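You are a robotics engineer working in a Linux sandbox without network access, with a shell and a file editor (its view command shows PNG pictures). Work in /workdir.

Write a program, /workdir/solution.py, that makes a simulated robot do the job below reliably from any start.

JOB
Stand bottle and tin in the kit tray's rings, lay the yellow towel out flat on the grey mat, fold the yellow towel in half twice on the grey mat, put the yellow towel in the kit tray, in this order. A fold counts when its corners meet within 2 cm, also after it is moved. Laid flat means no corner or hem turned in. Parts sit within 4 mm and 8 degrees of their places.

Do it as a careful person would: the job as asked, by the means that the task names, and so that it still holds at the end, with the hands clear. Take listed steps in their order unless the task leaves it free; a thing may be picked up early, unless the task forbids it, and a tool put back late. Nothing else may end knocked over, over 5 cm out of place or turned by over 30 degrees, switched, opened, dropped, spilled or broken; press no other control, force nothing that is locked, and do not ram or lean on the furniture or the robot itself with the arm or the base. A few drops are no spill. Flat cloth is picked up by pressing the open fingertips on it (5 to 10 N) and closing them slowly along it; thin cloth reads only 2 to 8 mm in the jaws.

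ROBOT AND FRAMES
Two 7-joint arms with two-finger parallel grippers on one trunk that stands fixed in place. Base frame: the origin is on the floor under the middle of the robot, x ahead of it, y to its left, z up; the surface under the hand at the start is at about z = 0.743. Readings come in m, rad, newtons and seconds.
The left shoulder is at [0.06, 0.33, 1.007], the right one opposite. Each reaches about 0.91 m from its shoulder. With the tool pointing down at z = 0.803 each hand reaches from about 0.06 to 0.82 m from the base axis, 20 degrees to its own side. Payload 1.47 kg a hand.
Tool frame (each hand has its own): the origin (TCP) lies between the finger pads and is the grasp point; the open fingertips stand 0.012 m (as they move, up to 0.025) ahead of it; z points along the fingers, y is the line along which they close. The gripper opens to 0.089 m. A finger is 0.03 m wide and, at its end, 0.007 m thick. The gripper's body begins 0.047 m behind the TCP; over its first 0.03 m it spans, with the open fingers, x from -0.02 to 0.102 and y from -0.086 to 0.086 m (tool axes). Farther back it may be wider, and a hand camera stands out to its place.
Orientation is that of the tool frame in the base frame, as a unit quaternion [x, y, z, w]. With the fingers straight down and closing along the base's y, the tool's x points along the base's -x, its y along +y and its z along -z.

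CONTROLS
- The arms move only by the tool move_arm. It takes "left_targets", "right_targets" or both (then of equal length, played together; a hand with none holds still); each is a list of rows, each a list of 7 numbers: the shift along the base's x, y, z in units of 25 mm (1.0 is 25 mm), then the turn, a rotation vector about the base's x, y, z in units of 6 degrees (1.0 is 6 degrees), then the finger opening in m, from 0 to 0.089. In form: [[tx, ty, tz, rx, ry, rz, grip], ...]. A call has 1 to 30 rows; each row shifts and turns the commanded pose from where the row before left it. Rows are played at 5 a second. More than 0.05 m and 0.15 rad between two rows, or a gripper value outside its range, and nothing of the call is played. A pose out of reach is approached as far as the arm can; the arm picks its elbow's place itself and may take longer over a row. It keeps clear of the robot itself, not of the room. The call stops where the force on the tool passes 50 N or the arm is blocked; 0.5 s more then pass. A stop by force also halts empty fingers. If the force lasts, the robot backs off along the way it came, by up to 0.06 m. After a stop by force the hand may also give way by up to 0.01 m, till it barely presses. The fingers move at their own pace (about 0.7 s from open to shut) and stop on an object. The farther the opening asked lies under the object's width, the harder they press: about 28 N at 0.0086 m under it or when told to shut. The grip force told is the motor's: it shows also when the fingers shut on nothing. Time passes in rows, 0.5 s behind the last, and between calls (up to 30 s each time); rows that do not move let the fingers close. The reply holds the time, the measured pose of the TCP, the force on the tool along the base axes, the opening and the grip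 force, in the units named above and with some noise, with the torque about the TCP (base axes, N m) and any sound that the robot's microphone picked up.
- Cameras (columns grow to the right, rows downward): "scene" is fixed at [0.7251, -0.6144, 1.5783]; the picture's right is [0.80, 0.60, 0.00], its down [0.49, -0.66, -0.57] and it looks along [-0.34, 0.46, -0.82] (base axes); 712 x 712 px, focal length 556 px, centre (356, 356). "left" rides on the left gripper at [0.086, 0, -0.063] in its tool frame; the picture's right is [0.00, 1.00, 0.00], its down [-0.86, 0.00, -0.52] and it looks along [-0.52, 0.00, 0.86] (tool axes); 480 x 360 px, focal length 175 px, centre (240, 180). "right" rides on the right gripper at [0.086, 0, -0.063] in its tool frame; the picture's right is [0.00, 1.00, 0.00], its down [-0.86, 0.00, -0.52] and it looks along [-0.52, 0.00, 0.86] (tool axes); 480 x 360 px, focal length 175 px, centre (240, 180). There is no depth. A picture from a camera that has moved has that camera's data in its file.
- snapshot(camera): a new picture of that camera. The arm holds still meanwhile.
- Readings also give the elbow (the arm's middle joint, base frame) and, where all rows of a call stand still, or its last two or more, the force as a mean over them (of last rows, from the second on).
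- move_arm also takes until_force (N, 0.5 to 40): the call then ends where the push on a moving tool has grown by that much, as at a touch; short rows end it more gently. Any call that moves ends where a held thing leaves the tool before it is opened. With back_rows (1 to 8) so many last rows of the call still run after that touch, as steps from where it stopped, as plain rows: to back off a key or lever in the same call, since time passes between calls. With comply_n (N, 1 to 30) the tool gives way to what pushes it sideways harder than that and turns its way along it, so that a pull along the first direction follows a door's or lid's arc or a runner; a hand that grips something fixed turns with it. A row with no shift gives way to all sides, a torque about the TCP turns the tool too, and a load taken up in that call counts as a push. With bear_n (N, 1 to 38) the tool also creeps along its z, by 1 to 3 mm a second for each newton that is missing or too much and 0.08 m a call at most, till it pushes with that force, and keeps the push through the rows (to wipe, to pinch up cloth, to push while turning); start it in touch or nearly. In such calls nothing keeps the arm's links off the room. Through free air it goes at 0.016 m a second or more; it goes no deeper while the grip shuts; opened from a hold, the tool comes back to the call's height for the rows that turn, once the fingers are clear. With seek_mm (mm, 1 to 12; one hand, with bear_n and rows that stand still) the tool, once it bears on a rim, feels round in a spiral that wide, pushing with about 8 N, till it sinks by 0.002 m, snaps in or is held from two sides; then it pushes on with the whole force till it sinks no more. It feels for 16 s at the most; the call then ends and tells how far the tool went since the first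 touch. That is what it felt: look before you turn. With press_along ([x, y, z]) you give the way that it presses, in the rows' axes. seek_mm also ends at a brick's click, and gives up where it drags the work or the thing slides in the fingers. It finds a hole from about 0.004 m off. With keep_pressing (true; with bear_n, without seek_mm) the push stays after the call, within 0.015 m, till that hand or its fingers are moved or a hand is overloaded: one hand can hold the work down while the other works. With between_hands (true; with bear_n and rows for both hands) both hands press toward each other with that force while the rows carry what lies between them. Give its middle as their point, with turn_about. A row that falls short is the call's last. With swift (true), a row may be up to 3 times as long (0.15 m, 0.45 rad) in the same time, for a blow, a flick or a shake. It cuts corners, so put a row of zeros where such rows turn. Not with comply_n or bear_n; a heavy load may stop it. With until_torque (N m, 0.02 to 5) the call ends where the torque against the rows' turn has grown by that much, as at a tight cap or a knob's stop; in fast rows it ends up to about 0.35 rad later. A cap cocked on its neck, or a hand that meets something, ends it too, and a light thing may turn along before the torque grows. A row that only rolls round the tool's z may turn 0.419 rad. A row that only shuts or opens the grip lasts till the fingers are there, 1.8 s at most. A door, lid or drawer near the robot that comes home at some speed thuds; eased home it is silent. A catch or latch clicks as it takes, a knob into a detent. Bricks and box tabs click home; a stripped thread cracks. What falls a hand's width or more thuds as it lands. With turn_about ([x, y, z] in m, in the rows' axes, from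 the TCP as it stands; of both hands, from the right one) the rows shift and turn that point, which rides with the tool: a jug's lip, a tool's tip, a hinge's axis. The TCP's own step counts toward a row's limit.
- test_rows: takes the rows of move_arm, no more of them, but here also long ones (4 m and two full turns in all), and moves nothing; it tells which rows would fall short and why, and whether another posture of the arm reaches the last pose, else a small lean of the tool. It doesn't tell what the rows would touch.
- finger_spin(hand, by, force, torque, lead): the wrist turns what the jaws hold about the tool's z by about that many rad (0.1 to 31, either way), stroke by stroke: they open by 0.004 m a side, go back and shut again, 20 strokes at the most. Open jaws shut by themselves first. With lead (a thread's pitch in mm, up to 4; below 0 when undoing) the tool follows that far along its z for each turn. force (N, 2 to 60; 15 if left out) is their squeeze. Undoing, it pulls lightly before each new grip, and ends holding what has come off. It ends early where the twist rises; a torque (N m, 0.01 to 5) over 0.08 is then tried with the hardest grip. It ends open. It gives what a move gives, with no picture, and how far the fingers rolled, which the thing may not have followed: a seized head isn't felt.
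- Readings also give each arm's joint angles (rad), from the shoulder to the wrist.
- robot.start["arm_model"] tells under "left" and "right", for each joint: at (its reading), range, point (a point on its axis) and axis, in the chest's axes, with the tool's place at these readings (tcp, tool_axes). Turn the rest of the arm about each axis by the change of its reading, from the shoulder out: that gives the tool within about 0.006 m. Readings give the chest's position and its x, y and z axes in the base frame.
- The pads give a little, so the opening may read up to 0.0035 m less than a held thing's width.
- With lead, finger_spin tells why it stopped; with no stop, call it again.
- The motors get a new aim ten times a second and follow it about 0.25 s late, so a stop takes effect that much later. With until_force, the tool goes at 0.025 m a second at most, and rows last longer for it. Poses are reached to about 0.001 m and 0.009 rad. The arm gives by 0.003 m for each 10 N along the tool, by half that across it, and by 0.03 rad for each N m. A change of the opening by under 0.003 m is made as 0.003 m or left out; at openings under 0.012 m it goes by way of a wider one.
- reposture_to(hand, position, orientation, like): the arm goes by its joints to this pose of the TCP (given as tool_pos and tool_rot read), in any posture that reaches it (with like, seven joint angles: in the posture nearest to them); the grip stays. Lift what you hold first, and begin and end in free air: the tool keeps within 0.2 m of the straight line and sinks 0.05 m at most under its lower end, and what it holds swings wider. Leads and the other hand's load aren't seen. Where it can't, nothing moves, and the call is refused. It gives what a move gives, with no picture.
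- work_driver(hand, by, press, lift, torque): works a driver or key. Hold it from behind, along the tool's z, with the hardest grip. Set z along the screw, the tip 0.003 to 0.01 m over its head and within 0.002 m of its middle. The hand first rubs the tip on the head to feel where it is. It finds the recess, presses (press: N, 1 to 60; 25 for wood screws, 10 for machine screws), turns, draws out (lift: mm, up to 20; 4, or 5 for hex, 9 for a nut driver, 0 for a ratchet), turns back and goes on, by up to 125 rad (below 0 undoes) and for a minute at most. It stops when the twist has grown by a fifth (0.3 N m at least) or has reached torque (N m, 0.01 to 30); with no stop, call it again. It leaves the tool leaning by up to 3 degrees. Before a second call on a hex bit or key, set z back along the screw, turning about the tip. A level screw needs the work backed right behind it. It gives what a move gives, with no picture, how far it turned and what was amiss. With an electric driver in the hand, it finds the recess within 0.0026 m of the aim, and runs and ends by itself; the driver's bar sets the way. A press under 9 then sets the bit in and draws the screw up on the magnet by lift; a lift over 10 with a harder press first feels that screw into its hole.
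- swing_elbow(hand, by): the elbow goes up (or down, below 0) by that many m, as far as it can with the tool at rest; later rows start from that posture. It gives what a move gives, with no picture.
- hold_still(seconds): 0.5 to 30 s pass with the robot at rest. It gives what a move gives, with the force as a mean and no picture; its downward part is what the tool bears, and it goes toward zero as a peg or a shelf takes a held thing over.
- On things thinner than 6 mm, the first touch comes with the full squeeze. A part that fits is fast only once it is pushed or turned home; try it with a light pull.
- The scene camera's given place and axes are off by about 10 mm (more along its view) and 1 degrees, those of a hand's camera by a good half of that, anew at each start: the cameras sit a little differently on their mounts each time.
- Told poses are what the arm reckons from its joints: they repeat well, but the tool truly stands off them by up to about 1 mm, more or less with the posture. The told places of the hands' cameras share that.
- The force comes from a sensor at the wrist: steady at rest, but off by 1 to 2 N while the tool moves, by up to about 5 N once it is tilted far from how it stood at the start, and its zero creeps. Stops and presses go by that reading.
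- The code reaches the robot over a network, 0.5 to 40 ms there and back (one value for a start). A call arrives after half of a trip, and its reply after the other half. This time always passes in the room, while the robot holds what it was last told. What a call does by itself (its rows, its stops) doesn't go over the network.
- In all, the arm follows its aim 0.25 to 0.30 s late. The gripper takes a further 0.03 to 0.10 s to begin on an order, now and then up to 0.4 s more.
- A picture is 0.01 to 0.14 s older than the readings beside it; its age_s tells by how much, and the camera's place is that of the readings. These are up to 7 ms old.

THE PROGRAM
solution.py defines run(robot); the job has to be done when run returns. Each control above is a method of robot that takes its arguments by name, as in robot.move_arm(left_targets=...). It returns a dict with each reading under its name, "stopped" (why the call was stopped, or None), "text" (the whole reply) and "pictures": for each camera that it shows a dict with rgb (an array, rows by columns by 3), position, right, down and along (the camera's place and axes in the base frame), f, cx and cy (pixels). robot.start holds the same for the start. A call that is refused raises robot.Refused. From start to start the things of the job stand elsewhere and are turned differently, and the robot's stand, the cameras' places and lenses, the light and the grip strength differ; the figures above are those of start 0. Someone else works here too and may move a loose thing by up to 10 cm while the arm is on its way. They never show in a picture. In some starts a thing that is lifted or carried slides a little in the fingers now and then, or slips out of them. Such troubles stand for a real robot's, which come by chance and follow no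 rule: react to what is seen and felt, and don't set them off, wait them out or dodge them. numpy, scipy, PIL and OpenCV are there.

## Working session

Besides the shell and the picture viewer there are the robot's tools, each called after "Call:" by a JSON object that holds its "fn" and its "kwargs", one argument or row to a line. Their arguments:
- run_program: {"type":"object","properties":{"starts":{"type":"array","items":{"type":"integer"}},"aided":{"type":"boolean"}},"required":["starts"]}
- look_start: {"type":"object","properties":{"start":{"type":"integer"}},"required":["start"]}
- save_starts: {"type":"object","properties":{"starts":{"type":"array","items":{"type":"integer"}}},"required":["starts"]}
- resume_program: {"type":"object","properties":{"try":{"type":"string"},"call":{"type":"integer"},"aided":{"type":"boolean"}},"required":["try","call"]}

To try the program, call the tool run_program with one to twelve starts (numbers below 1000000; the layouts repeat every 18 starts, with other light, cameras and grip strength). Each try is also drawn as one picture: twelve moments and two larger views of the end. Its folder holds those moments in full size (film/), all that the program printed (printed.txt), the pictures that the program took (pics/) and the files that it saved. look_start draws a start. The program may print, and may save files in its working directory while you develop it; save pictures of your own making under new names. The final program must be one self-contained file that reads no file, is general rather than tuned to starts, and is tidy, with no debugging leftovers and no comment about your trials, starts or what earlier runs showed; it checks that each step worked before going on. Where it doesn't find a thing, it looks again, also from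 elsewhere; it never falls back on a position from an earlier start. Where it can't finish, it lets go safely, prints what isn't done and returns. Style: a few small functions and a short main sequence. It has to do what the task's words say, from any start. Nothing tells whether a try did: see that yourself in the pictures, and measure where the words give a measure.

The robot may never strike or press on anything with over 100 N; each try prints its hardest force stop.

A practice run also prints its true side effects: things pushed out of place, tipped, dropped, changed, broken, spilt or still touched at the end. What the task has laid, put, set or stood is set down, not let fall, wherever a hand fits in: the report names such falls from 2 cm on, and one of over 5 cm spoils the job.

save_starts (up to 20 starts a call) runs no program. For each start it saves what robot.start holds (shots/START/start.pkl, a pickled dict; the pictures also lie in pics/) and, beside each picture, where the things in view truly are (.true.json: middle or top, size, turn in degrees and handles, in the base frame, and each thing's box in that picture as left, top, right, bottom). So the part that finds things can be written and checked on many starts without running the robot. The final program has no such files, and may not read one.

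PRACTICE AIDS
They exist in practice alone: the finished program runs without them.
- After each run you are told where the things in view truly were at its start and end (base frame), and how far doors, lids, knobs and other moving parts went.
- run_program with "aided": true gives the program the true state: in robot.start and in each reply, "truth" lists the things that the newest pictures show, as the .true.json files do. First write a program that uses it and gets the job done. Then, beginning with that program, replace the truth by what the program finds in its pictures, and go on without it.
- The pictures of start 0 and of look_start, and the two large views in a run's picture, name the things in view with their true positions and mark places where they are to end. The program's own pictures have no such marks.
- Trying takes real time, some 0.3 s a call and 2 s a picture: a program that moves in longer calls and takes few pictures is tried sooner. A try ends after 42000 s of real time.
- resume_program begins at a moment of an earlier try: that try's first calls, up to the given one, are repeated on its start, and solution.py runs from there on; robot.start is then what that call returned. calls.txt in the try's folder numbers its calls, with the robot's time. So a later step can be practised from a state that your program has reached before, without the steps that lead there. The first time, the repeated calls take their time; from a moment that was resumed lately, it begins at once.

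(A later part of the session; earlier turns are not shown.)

```bash
cd /workdir; sed -n 420,840p solution.py
```

```text
        return None if np.sum(body & ~blue) > 90 else (place, heading(-90))
    way = heading(angle + 90 * (size[1] < size[0]))
    side = view.colours(place + Plan([0, 0], 0.0371, 0.001).xy @ [way, across(way)], MAT_Z + 0.052)
    shade, letters = np.median(side.sum(-1), 1), np.sum(~has(blueness, side), 1)
    seam = ndimage.grey_closing(shade, 7) - shade
    lid = way if seam[26:32].max() + letters[6:19].sum() > seam[6:12].max() + letters[19:32].sum() else -way
    return place + 0.008 * lid, lid


# hold, top (its widest rim as seen from above): heights over its foot. patch: the least area of its colour, in mm2.
# spot: where it waits on the mat. ring: its ring's place from the tray's middle. rim: the height of that ring's top.
Thing = namedtuple("Thing", "name width hold top tone patch lying spot ring ring_radius rim")
BOTTLE = Thing("bottle", width=0.044, hold=0.074, top=0.092, tone=redness, patch=150, lying=bottle_lying,
               spot=(-0.08, -0.03), ring=(0.1455, -0.045), ring_radius=0.026, rim=0.779)
TIN = Thing("tin", width=0.055, hold=0.030, top=0.039, tone=blueness, patch=900, lying=tin_lying,
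            spot=(0.09, 0.03), ring=(0.1455, 0.055), ring_radius=0.0325, rim=0.756)


# ---------------------------------------------------------------- the table

class Table:
    """Where the mat and the tray are. Places on the mat are given ahead of and left of its middle."""

    def __init__(self, mat):
        self.middle, self.turn = mat[:2], mat[2]
        self.axes = heading([self.turn, self.turn + 90])
        self.tray, self.obstacles = None, None

    def at(self, ahead, left):
        return self.middle + self.axes @ [ahead, left]

    def local(self, xy):
        return (np.asarray(xy) - self.middle) @ self.axes

    def in_tray(self, ahead, left):
        return self.tray[:2] + heading([self.tray[2], self.tray[2] + 90]) @ [ahead, left]


def survey(rig):
    """Finds the mat, and uses its edges to correct the poses of both hands' cameras."""
    for x, y in ((0.56, 0.25), (0.48, 0.2), (0.66, 0.2)):
        views = [rig.look_from(h, [x, y * SIDE[h], 1.17], -30) for h in HANDS]
        mat = find_mat(views)
        if mat is not None:
            break
    else:
        raise Trouble("the mat was not found")
    for hand, other in (HANDS, HANDS[::-1]):
        rig.park(other)
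        side = SIDE[hand]
        views.append(rig.look_from(hand, [mat[0] - 0.03, mat[1] + 0.04 * side, 1.10], -20))
        for yaw in (90, 180, 270):
            rig.go(hand, pose([mat[0], mat[1] + 0.05 * side, 0.92], yaw * side, 0))
            views.append(rig.look(hand))
    return Table(calibrate(views, mat))


def locate_tray(rig, table):
    rig.park("left")
    for ahead, left in ((-0.03, -0.3), (0.07, -0.3), (-0.07, -0.38), (0.0, -0.2)):
        table.tray = find_tray(rig.look_from("right", [*table.at(ahead, left), 1.13]))
        if table.tray is not None:
            return
    raise Trouble("the tray was not found")


# ---------------------------------------------------------------- bottle and tin

def distance(hand, xy):
    return np.linalg.norm(np.asarray(xy) - SHOULDER[hand][:2])


def hand_for(xy):
    return "right" if distance("right", xy) < max(0.70, distance("left", xy) - 0.05) else "left"


def outward(hand, xy):
    """The yaw at which the hand's camera points away from its shoulder."""
    return 180 * SIDE[hand] + bearing(xy - SHOULDER[hand][:2])


def grasp_for(hand, *places):
    """The yaw and pitch with which the hand reaches all these places."""
    far = max(places, key=lambda xy: distance(hand, xy))
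    pitch = -np.interp(distance(hand, far), [0.68, 0.75, 0.80, 0.84, 0.87], [0, 15, 30, 45, 62])
    return (outward(hand, far), pitch) if pitch < -4 else (180 * SIDE[hand], 0)


def holding(xy, z, grasp, grip=None):
    """The waypoint at which the front of the pads is at that place and height."""
    return pose(np.array([*xy, z]) - turned(*grasp).apply([0, 0, 0.012]), *grasp, 0, grip)


def obstacles_in(view, table, thing):
    """Places taken up by the towel and by the other of the two things."""
    plan = Plan([0.6, 0.15], 0.9, 0.01)
    places = [plan.xy[has(yellowness, view.colours(plan.xy, 0.75))], [[9.0, 9.0]]]
    other = TIN if thing is BOTTLE else BOTTLE
    place = find_thing(view, table, other)
    if place is not None:
        margin = other.width / 2 + (0.06 if other is BOTTLE else 0)
        places += [place + margin * heading(np.arange(0, 360, 20)).T, [place]]
    return np.concatenate(places)


def locate(rig, table, thing, near):
    """Looks for a thing, first where it is expected and then all over the table, and last from straight above.
    Gives the hand for it, its place, and the way to its top if it lies."""
    around = ((0.15, 0.3), (0.15, 0.1), (0.05, 0.45), (0, 0), (0.1, -0.3), (-0.05, 0.2), (-0.05, -0.4), (0.2, -0.5))
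    for eye in [near] + [table.at(*place) for place in around]:
        hand = hand_for(eye)
        rig.park(OTHER[hand])
        view = rig.look_from(hand, [*eye, 1.14], -30)
        place, table.obstacles = find_thing(view, table, thing), obstacles_in(view, table, thing)
        for _ in range(4):
            if place is None:
                break
            hand = hand_for(place)
            yaw, pitch = grasp_for(hand, place)
            rig.park(OTHER[hand])
            rig.fly(hand, rig.eye_pose(hand, [*place, 1.0], yaw, min(pitch, -12)))
            view = rig.look(hand)
            last, place = place, find_thing(view, table, thing)
            if place is not None and np.linalg.norm(place - last) < 0.012:
                lying = thing.lying(view, table, place)
                return hand, *(lying or (place, None))
    raise Trouble(f"the {thing.name} was not found")


def holds(rig, hand, thing):
    return -0.0045 < rig.gap(hand) - thing.width < 0.0015 and rig.now[hand + "_finger_force"] > 8


def pick(rig, hand, thing, place, z, grasp, opening=OPEN):
    """Comes down on a thing, feeling for what may be in the way, and grips it; True if it is held."""
    rig.fly(hand, holding(place, z + 0.09, grasp, opening))
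    if rig.go(hand, holding(place, z, grasp), until_force=5):
        rig.go(hand, pose(grip=thing.width + 0.008), pose(grip=thing.width - 0.013), pose())
        if holds(rig, hand, thing):
            return True
    rig.go(hand, pose(grip=OPEN), pose())
    rig.rise(hand)
    return False


def carry(rig, hand, thing, places, z, grasp):
    """Takes the held thing through these places at one height; True if it is still held."""
    path = [holding(xy, z, grasp) for xy in places]
    rig.go(hand, pose([None, None, path[0][2]]), *path, step=0.025)
    return holds(rig, hand, thing)


def lower(rig, hand, xy, z, grasp):
    """Lowers the held thing till it bears; True if it came down to that height."""
    target = holding(xy, z, grasp)
    rig.go(hand, target - [0, 0, 0.007, 0, 0, 0, 0], until_force=4, step=0.005)
    return rig.pos(hand)[2] - target[2] < 0.007


def let_go(rig, hand, thing):
    rig.go(hand, pose(grip=thing.width + 0.012), pose(), pose(rig.pos(hand) + [0, 0, 0.07]), step=0.02)
    rig.go(hand, pose([None, None, 0.96], grip=OPEN))


def detour(hand, start, goal, obstacles):
    """A place to pass on the way that keeps clear of the obstacles, and the clearance then left."""
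    grid = Plan((start + goal) / 2, 0.6, 0.03).xy.reshape(-1, 2)
    vias = np.array([xy for xy in grid if distance(hand, xy) <= max(distance(hand, start), distance(hand, goal))])
    shares = np.linspace(0.1, 1, 10)[:, None]
    ways = np.concatenate([end + shares * (vias[:, None] - end) for end in (start, goal)], 1)
    room = KDTree(obstacles).query(ways)[0].min(1)
    length = np.linalg.norm(vias - start, axis=1) + np.linalg.norm(vias - goal, axis=1)
    best = np.argmin(length + 20 * np.maximum(0.06 - room, 0))
    return vias[best], room[best]


def move_to(rig, table, hand, thing, place, spot):
    """Moves a standing thing to a spot. Where a finger finds no room beside it, the hand turns across."""
    yaw, pitch = grasp_for(hand, place, spot)
    via, room = detour(hand, place, spot, table.obstacles)
    foot = MAT_Z + 0.025 if hand == "left" and room > 0.035 else CLEAR_Z
    for grasp in ((yaw, pitch), (yaw + 90, 0))[:2 if hand == "right" and pitch == 0 else 1]:
        if pick(rig, hand, thing, place, MAT_Z + thing.hold, grasp):
            if carry(rig, hand, thing, [via, spot], foot + thing.hold, grasp):
                lower(rig, hand, spot, MAT_Z + thing.hold, grasp)
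            return let_go(rig, hand, thing)


def stand_up(rig, table, hand, thing, place, top):
    """Takes a lying thing with the camera over its top and tips it upright on the mat. That needs the right hand,
    leaning toward that top; otherwise the thing is only laid where this hand can take it so."""
    ahead = outward(hand, place)
    yaw = ahead + np.clip(nearest_turn(bearing(top) + 180 - ahead, 0), -168, 168)
    pitches = (25, 0, -20, -40) if hand == "right" else (0, -20, 25, -40)
    pitch = next((p for p in pitches if reaches(hand, [*place, 0.8], turned(yaw, p))), 25)
    spot, last_yaw, tip = (TIN.spot, -100, 90) if (hand, pitch) == ("right", 25) else (thing.spot, 90, 0)
    spot = table.at(*spot)

    def tipped(xy, lowest, yaw, angle):
        return xy, lowest + heading(angle) @ [thing.width / 2, thing.hold], (yaw, pitch - angle)

    if pick(rig, hand, thing, *tipped(place, MAT_Z, yaw, 0), thing.width + 0.022):
        path = ((place, CLEAR_Z, yaw, 0), ((place + spot) / 2, CLEAR_Z, ahead, tip * 0.3),
                (spot, CLEAR_Z, last_yaw, tip * 0.6), (spot, MAT_Z + 0.02, last_yaw, tip))
        rig.go(hand, *[holding(*tipped(*point)) for point in path], step=0.025, turn=6)
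        if holds(rig, hand, thing):
            lower(rig, hand, *tipped(spot, MAT_Z - 0.004, last_yaw, tip))
        let_go(rig, hand, thing)


def fetch(rig, table, thing, near, leeway):
    """Sees to it that a thing stands on the mat, in the right hand's reach and near its spot; gives its exact place."""
    spot = table.at(*thing.spot)
    for _ in range(12):
        hand, place, top = locate(rig, table, thing, near)
        off = np.linalg.norm(place - spot)
        handy = distance("right", place) < 0.69 and abs(table.local(place)).max() < 0.15
        if top is not None:
            stand_up(rig, table, hand, thing, place, top)
        elif off < 0.035 or off < leeway and handy and KDTree(table.obstacles).query(place)[0] > 0.06:
            return place
        else:
            move_to(rig, table, hand, thing, place, spot)
        near = rig.pos(hand)[:2]
    raise Trouble(f"the {thing.name} could not be brought to the mat")


def in_jaws(view, thing, rig):
    """Where the held thing's colour shows between the right hand's fingers."""
    rows, columns = np.indices(view.rgb.shape[:2])
    column, row = view.pixels(rig.pos("right"))
    return has(thing.tone, view.rgb) & (abs(columns - column) < 50) & (abs(rows - row + 15) < 75)


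def seat(rig, thing, ring, grasp):
    """Lowers the held thing into its ring, feeling round for the opening if it bears on the rim; True if it is in."""
    if lower(rig, "right", ring, TRAY_Z + thing.hold, grasp):
        return True
    if holds(rig, "right", thing):
        rig.go("right", pose(), pose(), bear_n=6, seek_mm=4)
    return rig.pos("right")[2] < TRAY_Z + thing.hold + 0.019


def insert(rig, table, thing, place):
    """Carries a thing from its place to its ring and lowers it in. If it slides in the fingers, or the ring is not
    there, or it does not go in, it is taken back. True if it went in."""
    grasp, high, ring = (-180, 0), CLEAR_Z + thing.hold, table.in_tray(*thing.ring)
    if not pick(rig, "right", thing, place, MAT_Z + thing.hold, grasp):
        return False
    gripped, entered = in_jaws(rig.look("right"), thing, rig), False
    outlook = ring + [0.018, 0] - turned(*grasp).apply(rig.camera["right"].mount)[:2]
    via, _ = detour("right", place, outlook, table.obstacles)
    if carry(rig, "right", thing, [via, outlook], high, grasp):
        view = rig.look("right")
        ring, now = find_ring(view, thing, ring), in_jaws(view, thing, rig)
        slid = sum(np.sum(a & ~ndimage.binary_dilation(b, iterations=2)) for a, b in ((gripped, now), (now, gripped)))
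        if ring is not None and slid < 40 + 0.06 * gripped.sum() and carry(rig, "right", thing, [ring], high, grasp):
            entered = seat(rig, thing, ring, grasp)
    if not entered and holds(rig, "right", thing) and carry(rig, "right", thing, [via, place], high, grasp):
        lower(rig, "right", place, MAT_Z + thing.hold, grasp)
    let_go(rig, "right", thing)
    return entered


def stand_in_ring(rig, table, thing, near):
    for _ in range(12):
        locate_tray(rig, table)
        entered = insert(rig, table, thing, fetch(rig, table, thing, near, MAT_SIZE))
        near = rig.pos("right")[:2]
        if entered:
            _, place, top = locate(rig, table, thing, near)
            locate_tray(rig, table)
            if top is None and np.linalg.norm(place - table.in_tray(*thing.ring)) < 0.01:
                return
    raise Trouble(f"the {thing.name} is not in its ring")


def stand_in_rings(rig, table):
    """The tall bottle is moved out of the way first and put in last, so that it is never in the hand's way."""
    stock = np.array([0.68, 0.22])
    waiting = fetch(rig, table, BOTTLE, stock, 0)
    stand_in_ring(rig, table, TIN, stock)
    stand_in_ring(rig, table, BOTTLE, waiting)


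# ---------------------------------------------------------------- the towel's outline

TOWEL, BITE = 0.298, 0.016          # the towel's side; how much of its fold is taken to move it
Corner = namedtuple("Corner", "xy run arms doubt")


def outline_in(view, near, z):
    """The towel's outline, anticlockwise in steps of 1 mm, and whether all of it is in sight; or None."""
    plan = Plan(near, 0.8, 0.001)
    colours = view.colours(plan.xy, z)
    mask = cv2.morphologyEx(np.uint8(has(yellowness, colours * [1.04, 1.04, 0.96])), cv2.MORPH_CLOSE, np.ones((3, 3)))
    rims = cv2.findContours(mask, cv2.RETR_EXTERNAL, cv2.CHAIN_APPROX_NONE)[0]
    rim = max(rims, key=cv2.contourArea, default=None)
    if rim is None or cv2.contourArea(rim) < 1500:
        return None, False
    cells = tuple(rim[:, 0, ::-1].T)
    whole = np.mean(ndimage.binary_dilation(np.isnan(colours[..., 0]), iterations=3, border_value=1)[cells]) < 0.005
    line = ndimage.gaussian_filter1d(plan.xy[cells], 1.5, axis=0, mode="wrap")
    run = np.cumsum(np.linalg.norm(line - np.roll(line, 1, 0), axis=1))
    line = np.stack([np.interp(np.arange(0, run[-1], 0.001), run, part, period=run[-1]) for part in line.T], 1)
    return line[::1 if cv2.contourArea(np.float32(line), True) > 0 else -1], whole


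def corners_of(view, line, z):
    """The pointed places of an outline. A true corner is square, has straight hems and lies smooth."""
    back, on = np.roll(line, 22, 0) - line, np.roll(line, -22, 0) - line
    angle, corners = (bearing(back.T) - bearing(on.T)) % 360, []
    for i in np.flatnonzero((angle < 145) & (angle == ndimage.minimum_filter1d(angle, 31, mode="wrap"))):
        hems = [line[(i + way * np.arange(5, 36)) % len(line)] for way in (1, -1)]
        arms = np.array([unit(hem[16:26].mean(0) - hem[:8].mean(0)) for hem in hems])
        bend = max(np.ptp(hem @ across(arm)) for hem, arm in zip(hems, arms))
        wedge = line[i] + np.moveaxis(np.mgrid[0.006:0.035:0.002, 0.006:0.035:0.002], 0, -1) @ arms
        shade = view.colours(wedge, z)[..., :2].sum(-1)
        rough = np.nan_to_num(np.std(shade) / np.mean(shade), nan=0.2)
        corners.append(Corner(line[i], i * 0.001, arms, abs(angle[i] - 95) / 12 + bend / 0.003 + rough / 0.08))
    return corners


class Sheet:
    """The four straight sides that fit an outline. Its corners run near right, far right, far left, near left.
    blunt: the length of outline within the last 5 mm of each corner. ragged: how uneven the far (1) and the near (-1)
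    hem are. flaw: how far the outline strays from the sides."""

    def __init__(self, line):
        centre, _, angle = cv2.minAreaRect(np.float32(line))
        axes = heading(nearest_turn(angle, 0, 90) + np.array([0, 90]))
        local = (line - centre) @ axes
        half, sides = np.abs(local).max(0), []
        for k, sign in ((0, -1), (1, -1), (0, 1), (1, 1)):
            spots = np.linspace(-0.8, 0.8, 33) * half[1 - k]
            reach = [(sign * local[abs(local[:, 1 - k] - spot) < 0.002, k]).max() for spot in spots]
            slope, offset = siegelslopes(reach, spots)
            sides.append([*(np.eye(2)[k] * sign - np.eye(2)[1 - k] * slope), offset])
        pairs = np.stack([sides, np.roll(sides, -1, 0)], 1)
        self.corners = centre + np.linalg.solve(pairs[..., :2], pairs[..., 2:])[..., 0] @ axes.T
        self.middle = self.corners.mean(0)
        self.near, self.right, self.far, self.left = (self.corners + np.roll(self.corners, 1, 0)) / 2
        self.size = np.linalg.norm([self.far - self.near, self.left - self.right], axis=1)
        self.sides = np.linalg.norm(self.corners - np.roll(self.corners, 1, 0), axis=1)
        border = np.concatenate(np.linspace(self.corners, np.roll(self.corners, 1, 0), 60))
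        reach = line @ np.transpose([unit(corner - self.middle) for corner in self.corners])
        self.blunt = 0.001 * np.sum(reach > reach.max(0) - 0.005, 0)
        ahead, aside = ((line - self.middle) @ heading(bearing(self.far - self.near) + np.array([0, 90]))).T
        inner, end = ahead[abs(aside) < self.size[1] / 2 - 0.006], self.size[0] / 2
        self.ragged = {side: np.ptp(np.append(inner[side * inner > end - 0.03], side * end)) for side in (1, -1)}
        self.flaw = max(KDTree(line).query(border)[0].max(), KDTree(border).query(line)[0].max())


def is_neat(sheet, halves, slack=0.01):
    """Whether the outline is that of the towel halved so often each way, with no layer standing out."""
    return max(*np.abs(sheet.sides - TOWEL / np.tile(halves[::-1], 2)), sheet.flaw) < slack


def is_wrinkled(view, sheet):
    """Whether the folded towel shows a dark groove, which draws the upper corners in unseen by the outline."""
    inner = sheet.middle + 0.85 * (sheet.corners - sheet.middle)
    grid = np.linspace(np.linspace(*inner[[0, 3]], 128), np.linspace(*inner[[1, 2]], 128), 128)
    shade = ndimage.gaussian_filter(view.colours(grid, MAT_Z + 0.004)[..., :2].sum(-1), 1.5)
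    return np.max(ndimage.grey_closing(shade, 15) / shade) > 1.22


def see_towel(rig, table, near, z=MAT_Z + 0.001, height=0.40):
    """Looks down on the towel, first where it is expected and then all over the table. Gives the view and outline."""
    places = [near] + [table.at(*place) for place in ((0, 0), (-0.05, 0.3), (-0.05, -0.3), (0.1, 0.45), (0.15, 0.15))]
    for place in places:
        for _ in range(3):
            hand = "left" if table.local(place)[1] > -0.04 else "right"
            rig.park(OTHER[hand])
            view = rig.look_from(hand, [place[0] - 0.02, place[1], z + height], -15)
            line, whole = outline_in(view, place, z)
            if line is None:
                break
            if whole:
                return view, line
            place, height = (line.min(0) + line.max(0)) / 2, min(height + 0.05, 0.48)
        else:
            return view, line
    raise Trouble("the towel was not found")


# ---------------------------------------------------------------- holding the towel

def leaning(yaw, lean):
    """The yaw, pitch and roll that swing the fingertips by the lean along the base's x and y."""
    return yaw, *np.dot(lean, heading([yaw, yaw + 90]))


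def tips_at(xy, z, angles, grip=None):
    return pose(np.array([*xy, z]) - turned(*angles).apply([0, 0, TIP]), *angles, grip)


def tips(hand, xy, z, yaw, grip=None, lean=(0, 0), way=None):
    """The waypoint that puts the fingertips at a place. Where the arm is too short for it, the hand leans
    further, along the given way or else away from its shoulder."""
    out = np.asarray(xy) - SHOULDER[hand][:2]
    way = unit(out) if way is None else way * np.sign(way @ out)
    for more in range(0, 50, 2):
        angles = leaning(yaw, lean + more * way)
        if reaches(hand, [*xy, z], turned(*angles)):
            break
    return tips_at(xy, z, angles, grip)


def shifted(rig, hand, xy=(0, 0), z=0.0, grip=None):
    return pose(rig.pos(hand) + [*xy, z], grip=grip)


def has_cloth(rig, hands, layers=1):
    return all(rig.gap(h) > 0.0022 * layers - 0.0012 for h in hands)


def bearing_down(rig, ways, push, **options):
    return rig.move(ways, bear_n=push, press_along=[0, 0, -1], **options)


def touch_down(rig, spots, grip):
```

```bash
cd /workdir; sed -n 840,1232p solution.py
```

```text
def touch_down(rig, spots, grip):
    """Presses both fingertips of each hand on the cloth. spots: hand -> (place, yaw)."""
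    def at(z):
        return {h: [tips(h, xy, z, yaw, grip, way=heading(yaw))] for h, (xy, yaw) in spots.items()}

    if not rig.move(at(0.785), step=0.03):
        return False
    rig.move(at(0.747), until_force=6)
    bearing_down(rig, {h: [pose()] * 4 for h in spots}, 7)
    return True


def shutting(opening):
    return [pose(grip=g) for g in (*np.linspace(opening, 0.013, 4)[1:], 0, 0)]


def pinch(rig, spots, opening=0.04):
    """Presses the open fingertips on the cloth and shuts them slowly; True if all the hands hold it."""
    for width in (opening, opening + 0.012):
        if not touch_down(rig, spots, width):
            return False
        bearing_down(rig, {h: shutting(width) for h in spots}, 7)
        spots = {h: spot for h, spot in spots.items() if not has_cloth(rig, [h])}
        if not spots:
            return True
        rig.move({h: [shifted(rig, h, z=0.04)] for h in spots})
    return False


def set_down(rig):
    """Lowers what the hands still hold till it bears."""
    hands = [h for h in HANDS if rig.grip[h] < rig.gap(h) - 0.0005]
    if hands:
        rig.move({h: [pose([None, None, 0.775])] for h in hands}, until_force=4)


def withdraw(rig, *hands):
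    """Opens the jaws a little and lifts the hands off the cloth; hands that were stopped in the air come down first."""
    if min(rig.pos(h)[2] for h in hands) > 0.81:
        set_down(rig)
    rig.move({h: [pose(grip=0.03), shifted(rig, h, z=0.12)] for h in hands}, step=0.02)


class Hold:
    """Both hands holding the cloth, on a line that runs from the right hand to the left one."""

    def __init__(self, rig, splay=0):
        left, right = ((rig.pos(h) + rig.rot(h).apply([0, 0, TIP]))[:2] for h in HANDS)
        self.rig, self.splay = rig, splay
        self.middle, self.height, self.width = (left + right) / 2, MAT_Z, np.linalg.norm(left - right)
        self.line = nearest_turn(bearing(left - right), 90)
        self.yaws = {h: 180 * round((rig.state(h)[3] - self.line) / 180) for h in HANDS}

    def carry(self, path, line=None, step=0.03):
        """Takes the middle of the line through places and heights; True if the hands get there."""
        self.line = self.line if line is None else line
        way, ways = heading(self.line + 90) if self.splay else None, {h: [] for h in HANDS}
        for self.middle, self.height in path:
            for h in HANDS:
                out = SIDE[h] * heading(self.line)
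                ways[h].append(tips(h, self.middle + out * self.width / 2, self.height, self.yaws[h] + self.line,
                                    lean=-self.splay * out, way=way))
        return self.rig.move(ways, step=step)

    def pull_taut(self):
        def tension():
            return (self.rig.force("right") - self.rig.force("left"))[:2] @ heading(self.line) / 2

        slack = tension()
        while self.width < 0.36 and tension() < slack + 1.0 and has_cloth(self.rig, HANDS):
            self.width += 0.006
            if not self.carry([(self.middle, self.height)]):
                break
        self.width -= 0.004

    def drape(self, end, way, line, run):
        """Lifts the cloth till it hangs doubled, and draws it out on the mat with the fold leading.
        True if the hands held it to the end."""
        path = ((run, 0.17), (run - 0.02, 0.125), (run - 0.10, 0.06), (run - 0.15, 0.028), (0.02, 0.02), (0, 0.01))
        path = [(end - way * back, MAT_Z + height) for back, height in path]
        self.carry([(self.middle, 0.83), (self.middle, path[0][1])])
        self.carry(path[:1], line)
        self.carry(path[1:], step=0.025)
        return has_cloth(self.rig, HANDS)


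# ---------------------------------------------------------------- laying the towel flat

def room_between(places):
    """How far the nearer hand stands beside the arm that reaches past it."""
    near, far = sorted(HANDS, key=lambda h: places[h][0])
    return SIDE[near] * across(unit(places[far] - SHOULDER[far][:2])) @ (places[near] - places[far])


def choose_corners(line, corners, crumpled):
    """The two neighbouring corners in reach that are most surely true ones, as hand -> (corner, its two hems),
    and whether they will lead away from the robot (1) or toward it (-1). The hem on the crumpled side is shunned."""
    choices = []
    for a in corners:
        for b in corners:
            hem, span = (b.run - a.run) % (len(line) * 0.001), np.linalg.norm(a.xy - b.xy)
            for first, second in (HANDS, HANDS[::-1]):
                choice = {first: (a.xy, *a.arms), second: (b.xy, *b.arms[::-1])}
                places = {h: choice[h][0] for h in HANDS}
                askew = abs(nearest_turn(bearing(places["left"] - places["right"]), 90) - 90)
                reached = room_between(places) > 0.045 and all(distance(h, places[h]) < 0.74 for h in HANDS)
                if reached and askew < 110 and span > 0.1 and hem < len(line) * 0.0005:
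                    forward = 1 if first == "right" else -1
                    doubt = a.doubt + b.doubt + abs(hem - 0.28) / 0.04 + askew / 90
                    choices.append((doubt + 4 * (forward == crumpled) - forward / 4, choice, forward))
    return min(choices, key=lambda choice: choice[0], default=(0, None, 0))[1:]


def corner_again(rig, hand, corner, hem, side):
    """Looks anew at a corner that may have been moved; gives it with its two hems."""
    view = rig.look(hand)
    line, _ = outline_in(view, corner, MAT_Z)
    near = [] if line is None else [c for c in corners_of(view, line, MAT_Z) if np.linalg.norm(c.xy - corner) < 0.09]
    if not near:
        return corner, hem, side
    best = min(near, key=lambda c: c.doubt + np.linalg.norm(c.xy - corner) / 0.02)
    return best.xy, *best.arms[::1 if hem @ across(side) < 0 else -1]


def take_corners(rig, table, choice):
    """Pinches one corner, draws it away to make room, and pinches the other. Gives the hold, or None."""
    chord = nearest_turn(bearing(choice["left"][0] - choice["right"][0]), 90)
    first, second = HANDS if chord < 90 else HANDS[::-1]
    yaw, apart = chord + 180 * (first == "left"), SIDE[first] * heading(chord)

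    def spot(corner, hem, side):
        place = corner + 0.014 * hem + 0.033 * side
        place += table.axes[:, 0] * max(0, TABLE_EDGE + 0.015 - table.local(place)[0])
        return place, yaw + np.clip(nearest_turn(bearing(across(side)) - chord, 0, 180), -40, 40)

    (place, turn), (other, _) = spot(*choice[first]), spot(*choice[second])
    room = max(0, 0.225 - np.linalg.norm(place - other))
    waiting = np.maximum(other - (room + 0.04) * apart, [0.22, -1])
    rig.fly_both({first: tips(first, place, 0.88, turn, OPEN), second: tips(second, waiting, 0.88, yaw, OPEN)})
    if not pinch(rig, {first: (place, turn)}, 0.042):
        return None
    place = place + room * apart
    rig.go(first, tips(first, place, 0.775, yaw), step=0.02)
    rig.go(second, tips(second, choice[second][0] - 0.01 * apart, 0.86, yaw))
    other, turn = spot(*corner_again(rig, second, *choice[second]))
    room = 0.21 - np.linalg.norm(place - other)
    if room > 0:
        rig.go(first, tips(first, place + room * apart, 0.775, yaw), step=0.02)
    return Hold(rig) if pinch(rig, {second: (other, turn)}, 0.042) else None


def shake_out(rig, table, choice, forward):
    """Takes the towel by two corners, lets it hang and draws it out over the mat; True if it was taken.
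    The held hem ends tucked under."""
    hold = take_corners(rig, table, choice)
    if hold:
        path = ((-0.17, 0.294), (-0.15, 0.252), (0.03, 0.072), (0.105, 0.052), (0.145, 0.024), (0.17, 0.01))
        hold.carry([(hold.middle, 0.86), (hold.middle, 1.03)])
        hold.carry([(table.at(-0.08 * forward, 0), 1.04)], table.turn + 90)
        hold.pull_taut()
        hold.carry([(table.at(ahead * forward, 0), MAT_Z + height) for ahead, height in path], step=0.025)
    withdraw(rig, *HANDS)
    return hold is not None


def pull_out(rig, table, line):
    """Takes the towel with one hand near its far left end, clear of the tray's walls and the table's edge,
    lets it hang and lays it across the mat."""
    grid = Plan(line.mean(0), 0.4, 0.005).xy.reshape(-1, 2)
    inside = [cv2.pointPolygonTest(np.float32(line), tuple(xy), True) for xy in grid]
    walls = abs(np.abs(grid - table.tray[:2]).max(1) - TRAY_SIZE / 2) - 0.015
    room = np.min([inside, walls, table.local(grid)[:, 0] - TABLE_EDGE], 0)
    place = grid[np.argmax(np.minimum(room, 0.028) + 0.01 * grid.sum(1))]
    hand = "left" if table.local(place)[1] > 0.1 else "right"
    side = SIDE[hand]
    yaw = outward(hand, place) - 150 * side
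    rig.park(OTHER[hand])
    rig.fly(hand, tips(hand, place, 0.9, yaw, OPEN))
    if pinch(rig, {hand: (place, yaw)}):
        path = ((0.13, 1.08), (0.13, 1.02), (0.10, 0.97), (-0.05, 0.81), (-0.13, 0.76))
        rig.go(hand, tips(hand, place, 1.08, yaw), step=0.03)
        rig.go(hand, *[tips(hand, table.at(0, left * side), z, 15 * side) for left, z in path], step=0.03)
    withdraw(rig, hand)


def rub(rig, strokes, way):
    """Presses the fingertips on the cloth and draws it along. strokes: hand -> (start, end).
    Leaning fingers would dig in, so a hand that pushes toward the end of its reach presses further back."""
    for hand, (start, end) in strokes.items():
        if way @ (end - SHOULDER[hand][:2]) > 0:
            strokes[hand] = np.array([start, end]) - way * max(0, 1.15 * (distance(hand, end) - UPRIGHT))
    angles = {h: tips(h, max(ends, key=lambda xy: distance(h, xy)), 0.83,
                      nearest_turn(bearing(way) + 90, 180 + 90 * SIDE[h], 180))[3:6] for h, ends in strokes.items()}

    def at(z):
        return {h: tips_at(start, z, angles[h], 0.013) for h, (start, _) in strokes.items()}

    rig.fly_both(at(0.83))
    rig.move({h: [p] for h, p in at(0.765).items()}, step=0.03)
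    rig.move({h: [p] for h, p in at(0.745).items()}, until_force=5)
    bearing_down(rig, {h: [pose()] * 4 for h in strokes}, 6)
    rig.move({h: [shifted(rig, h, z=-0.001), shifted(rig, h, end - start, -0.001)]
              for h, (start, end) in strokes.items()}, step=0.01)
    rig.move({h: [shifted(rig, h, z=0.09)] for h in strokes}, step=0.03)


def draw_along(rig, table, sheet, forward, hem, inset=0.018):
    """Draws the towel by the corners of its far (1) or near (-1) hem till that is so far from the mat's middle.
    This unrolls the other hem."""
    left, right = sheet.corners[[2, 1] if forward > 0 else [3, 0]]
    way, along = forward * table.axes[:, 0], unit(left - right)
    half = min(np.linalg.norm(left - right) + 0.02, TOWEL) / 2
    rub(rig, {h: (corner - SIDE[h] * 0.024 * along - inset * way,
                  table.at(forward * (hem - inset), SIDE[h] * (half - 0.024)))
              for h, corner in zip(HANDS, (left, right))}, way)


def brush_corner(rig, sheet, k):
    """Sweeps outward just above a corner, which turns back a tip that is folded over."""
    hand, out = "left" if k > 1 else "right", unit(sheet.corners[k] - sheet.middle)
    start, yaw = sheet.corners[k] - 0.045 * out, nearest_turn(bearing(out) + 90, 180 * SIDE[hand], 180)
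    angles = tips(hand, sheet.corners[k], 0.80, yaw)[3:6]
    rig.park(OTHER[hand])
    rig.fly(hand, tips_at(start, 0.80, angles, 0))
    rig.go(hand, tips_at(start, 0.76, angles), step=0.02)
    rig.go(hand, tips_at(start, 0.74, angles), until_force=2, step=0.004)
    rig.go(hand, shifted(rig, hand, z=0.003))
    rig.go(hand, shifted(rig, hand, 0.045 * out), until_force=5, step=0.005)
    rig.rise(hand, 0.83)


def lies_on_mat(table, sheet):
    return np.abs(table.local(sheet.corners)).max() < MAT_SIZE / 2 + 0.002


def spread(rig, table, near, crumpled):
    """Shakes the towel out and strokes it till it lies flat on the mat; gives its sides.
    A hem that stays tucked under is pushed off the mat, whose edge then catches it in the next stroke."""
    rolled, misses, pushes, brushes = False, 0, 0, 0
    sides = (1, -1) if distance("left", table.at(0.13, 0.125)) < UPRIGHT else (1,)
    while rig.now["time_s"] < PATIENCE:
        view, line = see_towel(rig, table, near)
        sheet, near = Sheet(line), table.middle
        square = sheet.sides.min() > TOWEL - 0.009 and sheet.flaw < 0.025
        flat = square and sheet.flaw < 0.012 and sheet.blunt.max() < 0.03
        eared = square and sheet.blunt.max() > 0.0245 and brushes < 2
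        if flat and not eared and lies_on_mat(table, sheet):
            return sheet
        worse = max((1, -1), key=lambda side: sheet.ragged[side] + 0.004 * (side == crumpled))
        if rolled and crumpled in sides and all(sheet.size > [0.235, 0.26]) and sheet.flaw < 0.03:
            draw_along(rig, table, sheet, -crumpled, 0.17)
            rolled = False
        elif eared:
            brush_corner(rig, sheet, sheet.blunt.argmax())
            brushes += 1
        elif flat and pushes < 4:
            draw_along(rig, table, sheet, 1 if table.local(sheet.middle)[0] < 0 else -1, TOWEL / 2)
            pushes += 1
        elif not rolled and worse in sides and all(sheet.size > [0.27, 0.285]) and sheet.flaw < 0.025 and pushes < 2:
            draw_along(rig, table, sheet, worse, 0.203, 0.04)
            rolled, crumpled, pushes, brushes = True, worse, pushes + 1, 0
        else:
            choice, forward = choose_corners(line, corners_of(view, line, MAT_Z), crumpled)
            if choice is None or misses == 2 or table.local(line)[:, 1].min() < -0.23 or is_neat(sheet, (2, 2), 0.025):
                pull_out(rig, table, line)
                rolled, misses, crumpled = False, 0, 1
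            else:
                rolled, crumpled = shake_out(rig, table, choice, forward), forward
                misses, pushes, brushes = 0 if rolled else misses + 1, 0, 0
    raise Trouble("the towel could not be laid flat and folded in time")


# ---------------------------------------------------------------- folding and packing the towel

def fold_across(rig, table, sheet):
    """Lifts the flat towel by both ends of its middle line, so that it hangs doubled, and lays it on the mat."""
    line = bearing(sheet.left - sheet.right)
    spots = {h: (end - SIDE[h] * 0.014 * heading(line), line + 180 * (h == "left"))
             for h, end in zip(HANDS, (sheet.left, sheet.right))}
    fold = np.clip(max(table.tray[0] + TOWEL / 4, 0.47) - table.middle[0], 0, 0.12)
    rig.fly_both({h: tips(h, xy, 0.88, yaw, 0.04) for h, (xy, yaw) in spots.items()})
    held = pinch(rig, spots) and Hold(rig).drape(table.at(fold, 0), table.axes[:, 0], table.turn + 90, 0.18)
    withdraw(rig, *HANDS)
    return held


def hem_at(view, place, inward):
    """Where the towel's edge is, near a place."""
    places = place + np.linspace(-0.01, 0.01, 5)[:, None] * across(inward)
    offsets = edges(view, places, -inward[None], MAT_Z + 0.002, 0.01, yellowness)
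    return place - inward * np.median(np.nan_to_num(offsets))


def fold_along(rig, table, sheet):
    """Lifts the doubled towel by its middle line. A pinch takes only the layer that it touches, so the left hand
    first pushes the upper hem back a little and then tips its fingers' corners onto the lower one."""
    way, opening = across(unit(sheet.right - sheet.left)), 0.034

    def corner_at(hand, xy, z, lean):
        inward, (back, up) = SIDE[hand] * way, 0.0125 * heading(lean)
        yaw = bearing(way) + 180 * (hand == "right")
        return tips(hand, xy + back * inward, z + up, yaw, opening, lean * inward, across(way))

    def touch(hand, xy, lean):
        rig.go(hand, corner_at(hand, xy, 0.76, lean), step=0.02)
        rig.go(hand, corner_at(hand, xy, 0.74, lean), until_force=3, step=0.004)

    rig.fly_both({"left": corner_at("left", sheet.near - 0.01 * way, 0.80, 0),
                  "right": corner_at("right", sheet.far + 0.03 * way, 0.84, 10)})
    hem = hem_at(rig.look("left"), sheet.near, way)
    corner = hem - 0.007 * way
    touch("left", corner, 0)
    for _ in range(3):
        short = (hem - corner) @ way + 0.0045
        if short < 0.001:
            break
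        bearing_down(rig, {"left": [pose(), shifted(rig, "left", short * way)]}, 4, step=0.004)
        corner = (rig.pos("left") + rig.rot("left").apply([0.0125, 0, TIP]))[:2]
        hem = hem_at(rig.look("left"), corner, way)
    tipped = corner_at("left", corner, rig.pos("left")[2] - TIP - 0.001, 20)
    bearing_down(rig, {"left": [tipped]}, 4, step=0.015, turn=4)
    rig.go("right", corner_at("right", sheet.far + 0.005 * way, 0.79, 10))
    touch("right", hem_at(rig.look("right"), sheet.far, -way), 10)
    bearing_down(rig, {h: [pose()] * 3 + shutting(opening) for h in HANDS}, 7)
    end = table.at(table.local(sheet.middle)[0], -0.10)
    held = has_cloth(rig, HANDS, 2) and Hold(rig, 10).drape(end, -table.axes[:, 1], table.turn + 180, 0.24)
    withdraw(rig, *HANDS)
    return held


def nip(rig, fold, way):
    """Takes a small bite of a fold with the right hand, since a large one would shift the layers. The finger
    on the towel stays where it is while the other one closes in. Gives the place of the bite, or None."""
    yaw, lean, opening = bearing(way) + 90, 6 * way, 0.025
    for _ in range(3):
        rig.fly("right", tips("right", fold, 0.82, yaw, opening, lean))
        fold = hem_at(rig.look("right"), fold, way)
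        inner = fold + BITE * way
        rig.go("right", tips("right", inner - way * opening / 2, 0.77, yaw, lean=lean), step=0.02)
        rig.go("right", tips("right", inner - way * opening / 2, 0.742, yaw, lean=lean), until_force=2, step=0.004)
        rig.go("right", *[shifted(rig, "right", way * (opening - p[6]) / 2, 0, p[6]) for p in shutting(opening)])
        if has_cloth(rig, ["right"], 2):
            return inner
        withdraw(rig, "right")
    return None


def drag_to_tray(rig, table, sheet):
    """Draws the towel by its second fold over the tray's wall, so that it never hangs free."""
    locate_tray(rig, table)
    way, along = unit(sheet.left - sheet.right), heading(table.tray[2] + 90)
    start, end = nip(rig, sheet.right, way), table.in_tray(0, 0.6 * BITE - TOWEL / 4)
    if start is not None:
        path = ((start - 0.01 * way, 0.77), (start - 0.05 * way, 0.795), (end + 0.17 * along, 0.795),
                (end + 0.05 * along, 0.79), (end + 0.02 * along, 0.765), (end, 0.753))
        rig.go("right", *[tips("right", xy, z, table.tray[2] + 180) for xy, z in path], step=0.02)
        withdraw(rig, "right")
    return start is not None


def pack_towel(rig, table):
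    """Spreads, folds and packs the towel; after a step that went wrong, it is spread out again."""
    near, crumpled = table.at(-0.05, 0.3), 0
    while True:
        sheet = spread(rig, table, near, crumpled)
        for step, halves in ((fold_across, (2, 1)), (fold_along, (2, 2)), (drag_to_tray, (2, 2))):
            held = step(rig, table, sheet)
            near = table.tray[:2] if step is drag_to_tray else table.at(-0.04, -0.01)
            view, line = see_towel(rig, table, near, MAT_Z + 0.004, 0.3)
            sheet = Sheet(line)
            if not (held and is_neat(sheet, halves)):
                break
        else:
            if np.abs(sheet.corners - table.tray[:2]).max() < TRAY_SIZE / 2 and not is_wrinkled(view, sheet):
                return
        near, crumpled = sheet.middle, 1


def run(robot):
    rig = Rig(robot)
    steps = {"bottle and tin are not both in their rings": stand_in_rings,
             "the towel is not spread, folded and packed": pack_towel}
    try:
        table = survey(rig)
        for undone, step in list(steps.items()):
            step(rig, table)
            del steps[undone]
    except (Trouble, robot.Refused) as trouble:
        print(f"Stopped, as {trouble}:", "; ".join(steps))
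        set_down(rig)
        rig.move({h: [pose(grip=OPEN), pose()] for h in HANDS})
    for hand in HANDS:
        rig.park(hand)
```

```bash
cd /workdir; ls runs/101_start95; grep -n -i "stop" runs/101_start95/calls.txt | head -20; wc -l runs/101_start95/calls.txt; sed -n 1,5p runs/101_start95/calls.txt | cut -c1-300; cat runs/101_start95/printed.txt | head
```

```text
calls.txt
film
film.png
pics
printed.txt
solution.py
492 runs/101_start95/calls.txt
1 3.1 s reposture_to
2 3.9 s move_arm
3 3.9 s snapshot
4 8.1 s reposture_to
5 9.0 s move_arm
```

```bash
cd /workdir; awk '{print $4}' runs/101_start95/calls.txt | sort | uniq -c; awk 'NF>4' runs/101_start95/calls.txt | head; ls runs/101_start95/film runs/101_start95/pics | head -120 | tr '\n' ' '; cat dev/seen.py; cat dev/mk.sh dev/mx.sh dev/sl2.sh; cat dev/known.py; cat dev/p5.py
```

```text
    315 move_arm
    108 reposture_to
     69 snapshot
runs/101_start95/film: 00_0s.png 01_31s.png 02_69s.png 03_94s.png 04_137s.png 05_189s.png 06_270s.png 07_340s.png 08_468s.png 09_581s.png 10_759s.png 11_828s.png  runs/101_start95/pics: 000_left.json 000_left.png 000_right.json 000_right.png 000_scene.json 000_scene.png 003_left.json 003_left.png 007_right.json 007_right.png 013_left.json 013_left.png 015_left.json 015_left.png 018_left.json 018_left.png 020_left.json 020_left.png 027_right.json 027_right.png 030_right.json 030_right.png 032_right.json 032_right.png 035_right.json 035_right.png 042_left.json 042_left.png 046_left.json 046_left.png 062_right.json 062_right.png 066_right.json 066_right.png 069_right.json 069_right.png 075_left.json 075_left.png 079_left.json 079_left.png 095_right.json 095_right.png 099_right.json 099_right.png 105_right.json 105_right.png 107_right.json 107_right.png 115_right.json 115_right.png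 119_right.json 119_right.png 122_right.json 122_right.png 125_right.json 125_right.png 128_right.json 128_right.png 132_right.json 132_right.png 138_right.json 138_right.png 140_right.json 140_right.png 149_right.json 149_right.png 152_right.json 152_right.png 155_right.json 155_right.png 161_left.json 161_left.png 174_right.json 174_right.png 197_left.json 197_left.png 214_left.json 214_left.png 226_left.json 226_left.png 244_left.json 244_left.png 247_left.json 247_left.png 263_left.json 263_left.png 279_left.json 279_left.png 283_left.json 283_left.png 299_left.json 299_left.png 315_left.json 315_left.png 318_left.json 318_left.png 334_left.json 334_left.png 346_right.json 346_right.png 363_left.json 363_left.png 379_left.json 379_left.png 398_left.json """seen.py run_start[,..] cols width [slice]: top views of the towel (plan-rectified) at each look from high up after the survey"""
import sys
exec(open('/workdir/dev/setup.py').read())
ims=[]; cols,w=int(sys.argv[2]),int(sys.argv[3]); sl=eval('slice(%s)'%(sys.argv[4] if len(sys.argv)>4 else 'None'))
for r in sys.argv[1].split(','):
    d=glob.glob(f'/workdir/runs/{r}')[0]; V,T=setup(d); out=[]
    for v in V[12:]:
        if v.eye[2]>1.03 and abs(v.axes[2,2]+np.cos(np.radians(16.2)))<0.01:
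            line,whole=outline_in(v,v.eye[:2],MAT_Z)
            if line is None: continue
            c=(line.min(0)+line.max(0))/2; pl=Plan(c,0.38,0.38/w*0.9999)
            im=np.nan_to_num(v.colours(pl.xy,MAT_Z))[::-1,::-1].clip(0,255).astype(np.uint8).copy()
            cv2.putText(im,r.replace('start','')+' '+os.path.basename(v.picture['file'])[:5],(3,12),0,0.4,(255,0,255)); out.append(im)
    ims+=out[sl]
sheet(ims,cols)
#!/bin/bash
# mk.sh pN: dev build with the options of dev/pN.py
cd /workdir; (cat src/[a-y]_*.py dev/dbg.py; python3 dev/plan.py $1) > solution.py; python3 -m py_compile solution.py; date
#!/bin/bash
cd /workdir; (cat src/[a-y]_*.py dev/dbg.py dev/ex.py dev/kn.py; echo; cat dev/$1.py) > solution.py; python3 -m py_compile solution.py; date
#!/bin/bash
# compact: sl2.sh run starts
r=$1; shift
for s in "$@"; do echo "== $s"; sed -n '/^@ seen/,$p' /workdir/runs/${r}_start$s/log.txt | sed -E "s/^rubbed \[\[(\S+) (\S+)\] \[(\S+) (\S+)\]\]/F\1,\3/" | grep -v "^taut\|^tray\|^gaps\|^again\|^short" | sed -E 's/^refused.*/REF/; s/.*would meet the other arm.*/MEET/; s/.*held thing left.*/LEFT/; s/.*arm is stretched.*/FAR/; s/^(SHAKE|LAY) .* (\S+)$/\1 \2/; s/^@ seen ([0-9]+)\S* \[\[.*\]\] /\n@\1 /; s/^@ RESULT ([0-9]+)\S* \[\[.*\]\] /\n  R@\1 /; s/^flat\? //; s/^pinch \[\[(left|right) (\S+)\]\]/p\2/;s/^pinch \[\[left (\S+)\] \[right (\S+)\]\]/p\1,\2/; s/===== //' | tr '\n' '\t' | sed 's/\t\t/\n/g; s/\t/ /g' | cut -c1-${W:-260}; echo; done
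"""known.py runs... : writes dev/kn.py with calibration of runs"""
exec(open('/workdir/dev/setup.py').read())
KNOWN={}
try: exec(open('/workdir/dev/kn.py').read())
except Exception: pass
KNOWN={k:v for k,v in KNOWN.items() if k>'073'}
for run in sys.argv[1:]:
    V,T=setup(f'/workdir/runs/{run}')
    C={h:next(v.camera for v in V if h in os.path.basename(v.picture['file'])) for h in HANDS}
    KNOWN[run]=({h:(C[h].error.round(5).tolist(),C[h].tint.round(4).tolist()) for h in HANDS},[*T.middle.round(5).tolist(),round(float(T.turn),3)])
    print(run,KNOWN[run][1])
open('/workdir/dev/kn.py','w').write('KNOWN = '+repr(KNOWN)+'\n')
BASE=dict(limit=900)
BY_START={}
```

```bash
cd /workdir; cat dev/dbg.py; ls dev; cat dev/early.py
```

```text
LOG = open("log.txt", "w")


def fmt(a):
    if isinstance(a, str): return a
    if isinstance(a, (list, tuple)): return "[" + " ".join(fmt(x) for x in a) + "]"
    if isinstance(a, np.ndarray): return fmt(a.tolist())
    if isinstance(a, (float, np.floating)): return f"{a:.4f}".rstrip("0").replace("0.", ".") if abs(a) < 1 else f"{a:.3f}".rstrip("0") if abs(a) < 2 else f"{a:.1f}"
    return str(a)


def log(*a):
    print(*[fmt(x) for x in a], file=LOG, flush=True)


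def note(rig):
    s = rig.now
    if s["time_s"] > OPT.get("limit", 1000) and not OPT.get("over"):
        OPT["over"] = 1; raise Trouble("the watchdog ended it")
    if s["time_s"] > OPT.get("limit", 1000) + 40: raise RuntimeError("watchdog")
    for l in s["text"].split("\n"):
        if "out of reach" in l: log("   !!", s["time_s"], l[:10], l[l.find(": row"):][:130])
    if s["stopped"] and "as much as was asked" not in s["stopped"]: log("   !! stop", s["time_s"], s["stopped"][:150])


def truth(rig, name):
    if "truth" not in rig.robot.start: return None
    for cam in ("scene", "right", "left"):
        for t in rig.robot.snapshot(camera=cam).get("truth", []):
            if name in t["name"]: return t


def true_place(rig, thing):
    ts = [t for t in rig.now.get("truth", []) if thing.name in t["name"]]
    t = truth(rig, thing.name)
    return t and ["true", t["centre"][:2], t["foot_top_z"][0], t["tilt"]]


def show(rig, tag="", hands=HANDS):
    s = rig.now
    log(tag, "t", s["time_s"], *[f"| {h[0]} {fmt(s[h+'_tool_pos'])} F{fmt(s[h+'_wrist_force'])} gap {s[h+'_finger_gap']} {s[h+'_finger_force']}" for h in hands])


def mark(rig, tag):
    t = truth(rig, "yellow towel")
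    if not t: return log("@", tag, rig.now["time_s"])
    c = np.array(t["own_corners"])
    pairs = " ".join(f"{i}{j}:{int(1000 * np.linalg.norm(c[i] - c[j]))}" for i in range(4) for j in range(i) if np.linalg.norm(c[i] - c[j]) < 0.1)
    log("@", tag, rig.now["time_s"], c, t["lies_open"], t["top_z"], pairs)


def pick_options(robot, **choices):
    rng = np.random.default_rng(int(abs(robot.start["left_tool_pos"][0] * 1e4 + robot.start["right_tool_pos"][1] * 1e7)) + SALT)
    for k, v in choices.items():
        o = v[rng.integers(len(v))]
        OPT.update(o if isinstance(o, dict) else {k: o})
    log("OPT", OPT)


OPT = {}
SALT = 0


def tray_truth(rig):
    t = truth(rig, "kit tray")
    return t and [t.get("top", t.get("centre")), t.get("yaw")]


def assign(robot, plan):
    """options by start, from a list of (left_tool_pos of the start, options)"""
    OPT.update(next((p[1] for p in plan if np.abs(np.array(p[0]) - [*robot.start["left_tool_pos"], *robot.start["right_tool_pos"]]).max() < 0.0006), BASE))
    log("OPT", OPT)


def dev_start(robot):
    if "BY_POSE" in globals() and BY_POSE: assign(robot, BY_POSE)
    else: OPT.update(BASE)
    if OPT.get("things_only"): globals()["pack_towel"] = lambda rig, table: None


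def dev_prepare(rig, table):
    """practice only: lays a thing on its side"""
    log("mat", table.middle, table.turn, tray_truth(rig))
    if OPT.get("lay"):
        name, spot, yaw, hand = OPT["lay"]
        thing = BOTTLE if name == "bottle" else TIN
        place = fetch(rig, table, BOTTLE, np.array([0.68, 0.22]), 0)
        if thing is TIN: place = fetch(rig, table, TIN, np.array([0.68, 0.22]), 0)
        rig.park(OTHER[hand])
        a = outward(hand, place)
        p0 = 10 if thing is TIN else 0
        if pick(rig, hand, thing, place, MAT_Z + thing.hold, (a if thing is BOTTLE else -100, p0)):
            g = (yaw, -55)
            rig.go(hand, holding(place, 0.85, (rig.state(hand)[3], 0)), holding(table.at(*spot), 0.85, (yaw, 0)), holding(table.at(*spot), 0.84, g))
            lower(rig, hand, table.at(*spot), MAT_Z + 0.02, g)
            rig.go(hand, pose(grip=OPEN), pose(), pose(), pose()); rig.rise(hand)
            log("LAID", true_place(rig, thing))
        if thing is TIN:
            stand_in_ring(rig, table, TIN, table.at(*spot)); globals()["stand_in_rings"] = lambda r, t: stand_in_ring(r, t, BOTTLE, t.at(*BOTTLE.spot))
base.py
both.py
cl.py
data.py
dbg.py
e1.py
e10.py
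e11.py
e2.py
e3.py
e4.py
e5.py
e6.py
e7.py
e8.py
e9.py
early.py
env.py
ex.py
f2.py
final.py
flats.py
flaws.py
groove.py
kn.py
known.py
last.py
last.sh
lg.sh
lines.pkl
lines.py
looks.py
m1.py
m2.py
m3.py
m4.py
mk.sh
mock.py
mx.sh
nip.py
obs.py
old_e_towel.py
p1.py
p2.py
p3.py
p4.py
p5.py
packs.py
plan.py
r1.py
r2.py
r3.py
r4.py
r5.py
r6.py
r7.py
r8.py
ring.py
rl.sh
rs.py
s1.py
seen.py
setup.py
sheet.py
sl.sh
sl2.sh
src_0628
t_mock.py
t_things.py
x1.py
x10.py
x11.py
x12.py
x13.py
x14.py
x15.py
x16.py
x17.py
x18.py
x19.py
x2.py
x20.py
x21.py
x22.py
x3.py
x4.py
x5.py
x6.py
x7.py
x8.py
x9.py
xa.py
y1.py
y2.py
y3.py
y4.py
y5.py
y6.py
zoom.py
"""early.py run_start cols width: the program's pictures between the survey and the first look at the towel"""
import sys,glob,os,cv2,numpy as np
fs=sorted([f for f in glob.glob(f'/workdir/runs/{sys.argv[1]}/pics/*.png') if 'scene' not in f],key=lambda f:int(os.path.basename(f).split('_')[0]))
fs=[f for f in fs[12:] if int(os.path.basename(f).split('_')[0])<int(sys.argv[4])]
cols,w=int(sys.argv[2]),int(sys.argv[3]); ims=[]
for f in fs:
    im=cv2.resize(cv2.imread(f),(w,w*3//4),interpolation=cv2.INTER_AREA); cv2.putText(im,os.path.basename(f)[:5],(3,12),0,.45,(255,0,255)); ims.append(im)
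while len(ims)%cols: ims.append(ims[0]*0)
cv2.imwrite('/tmp/a.png',np.vstack([np.hstack(ims[i:i+cols]) for i in range(0,len(ims),cols)]))
```

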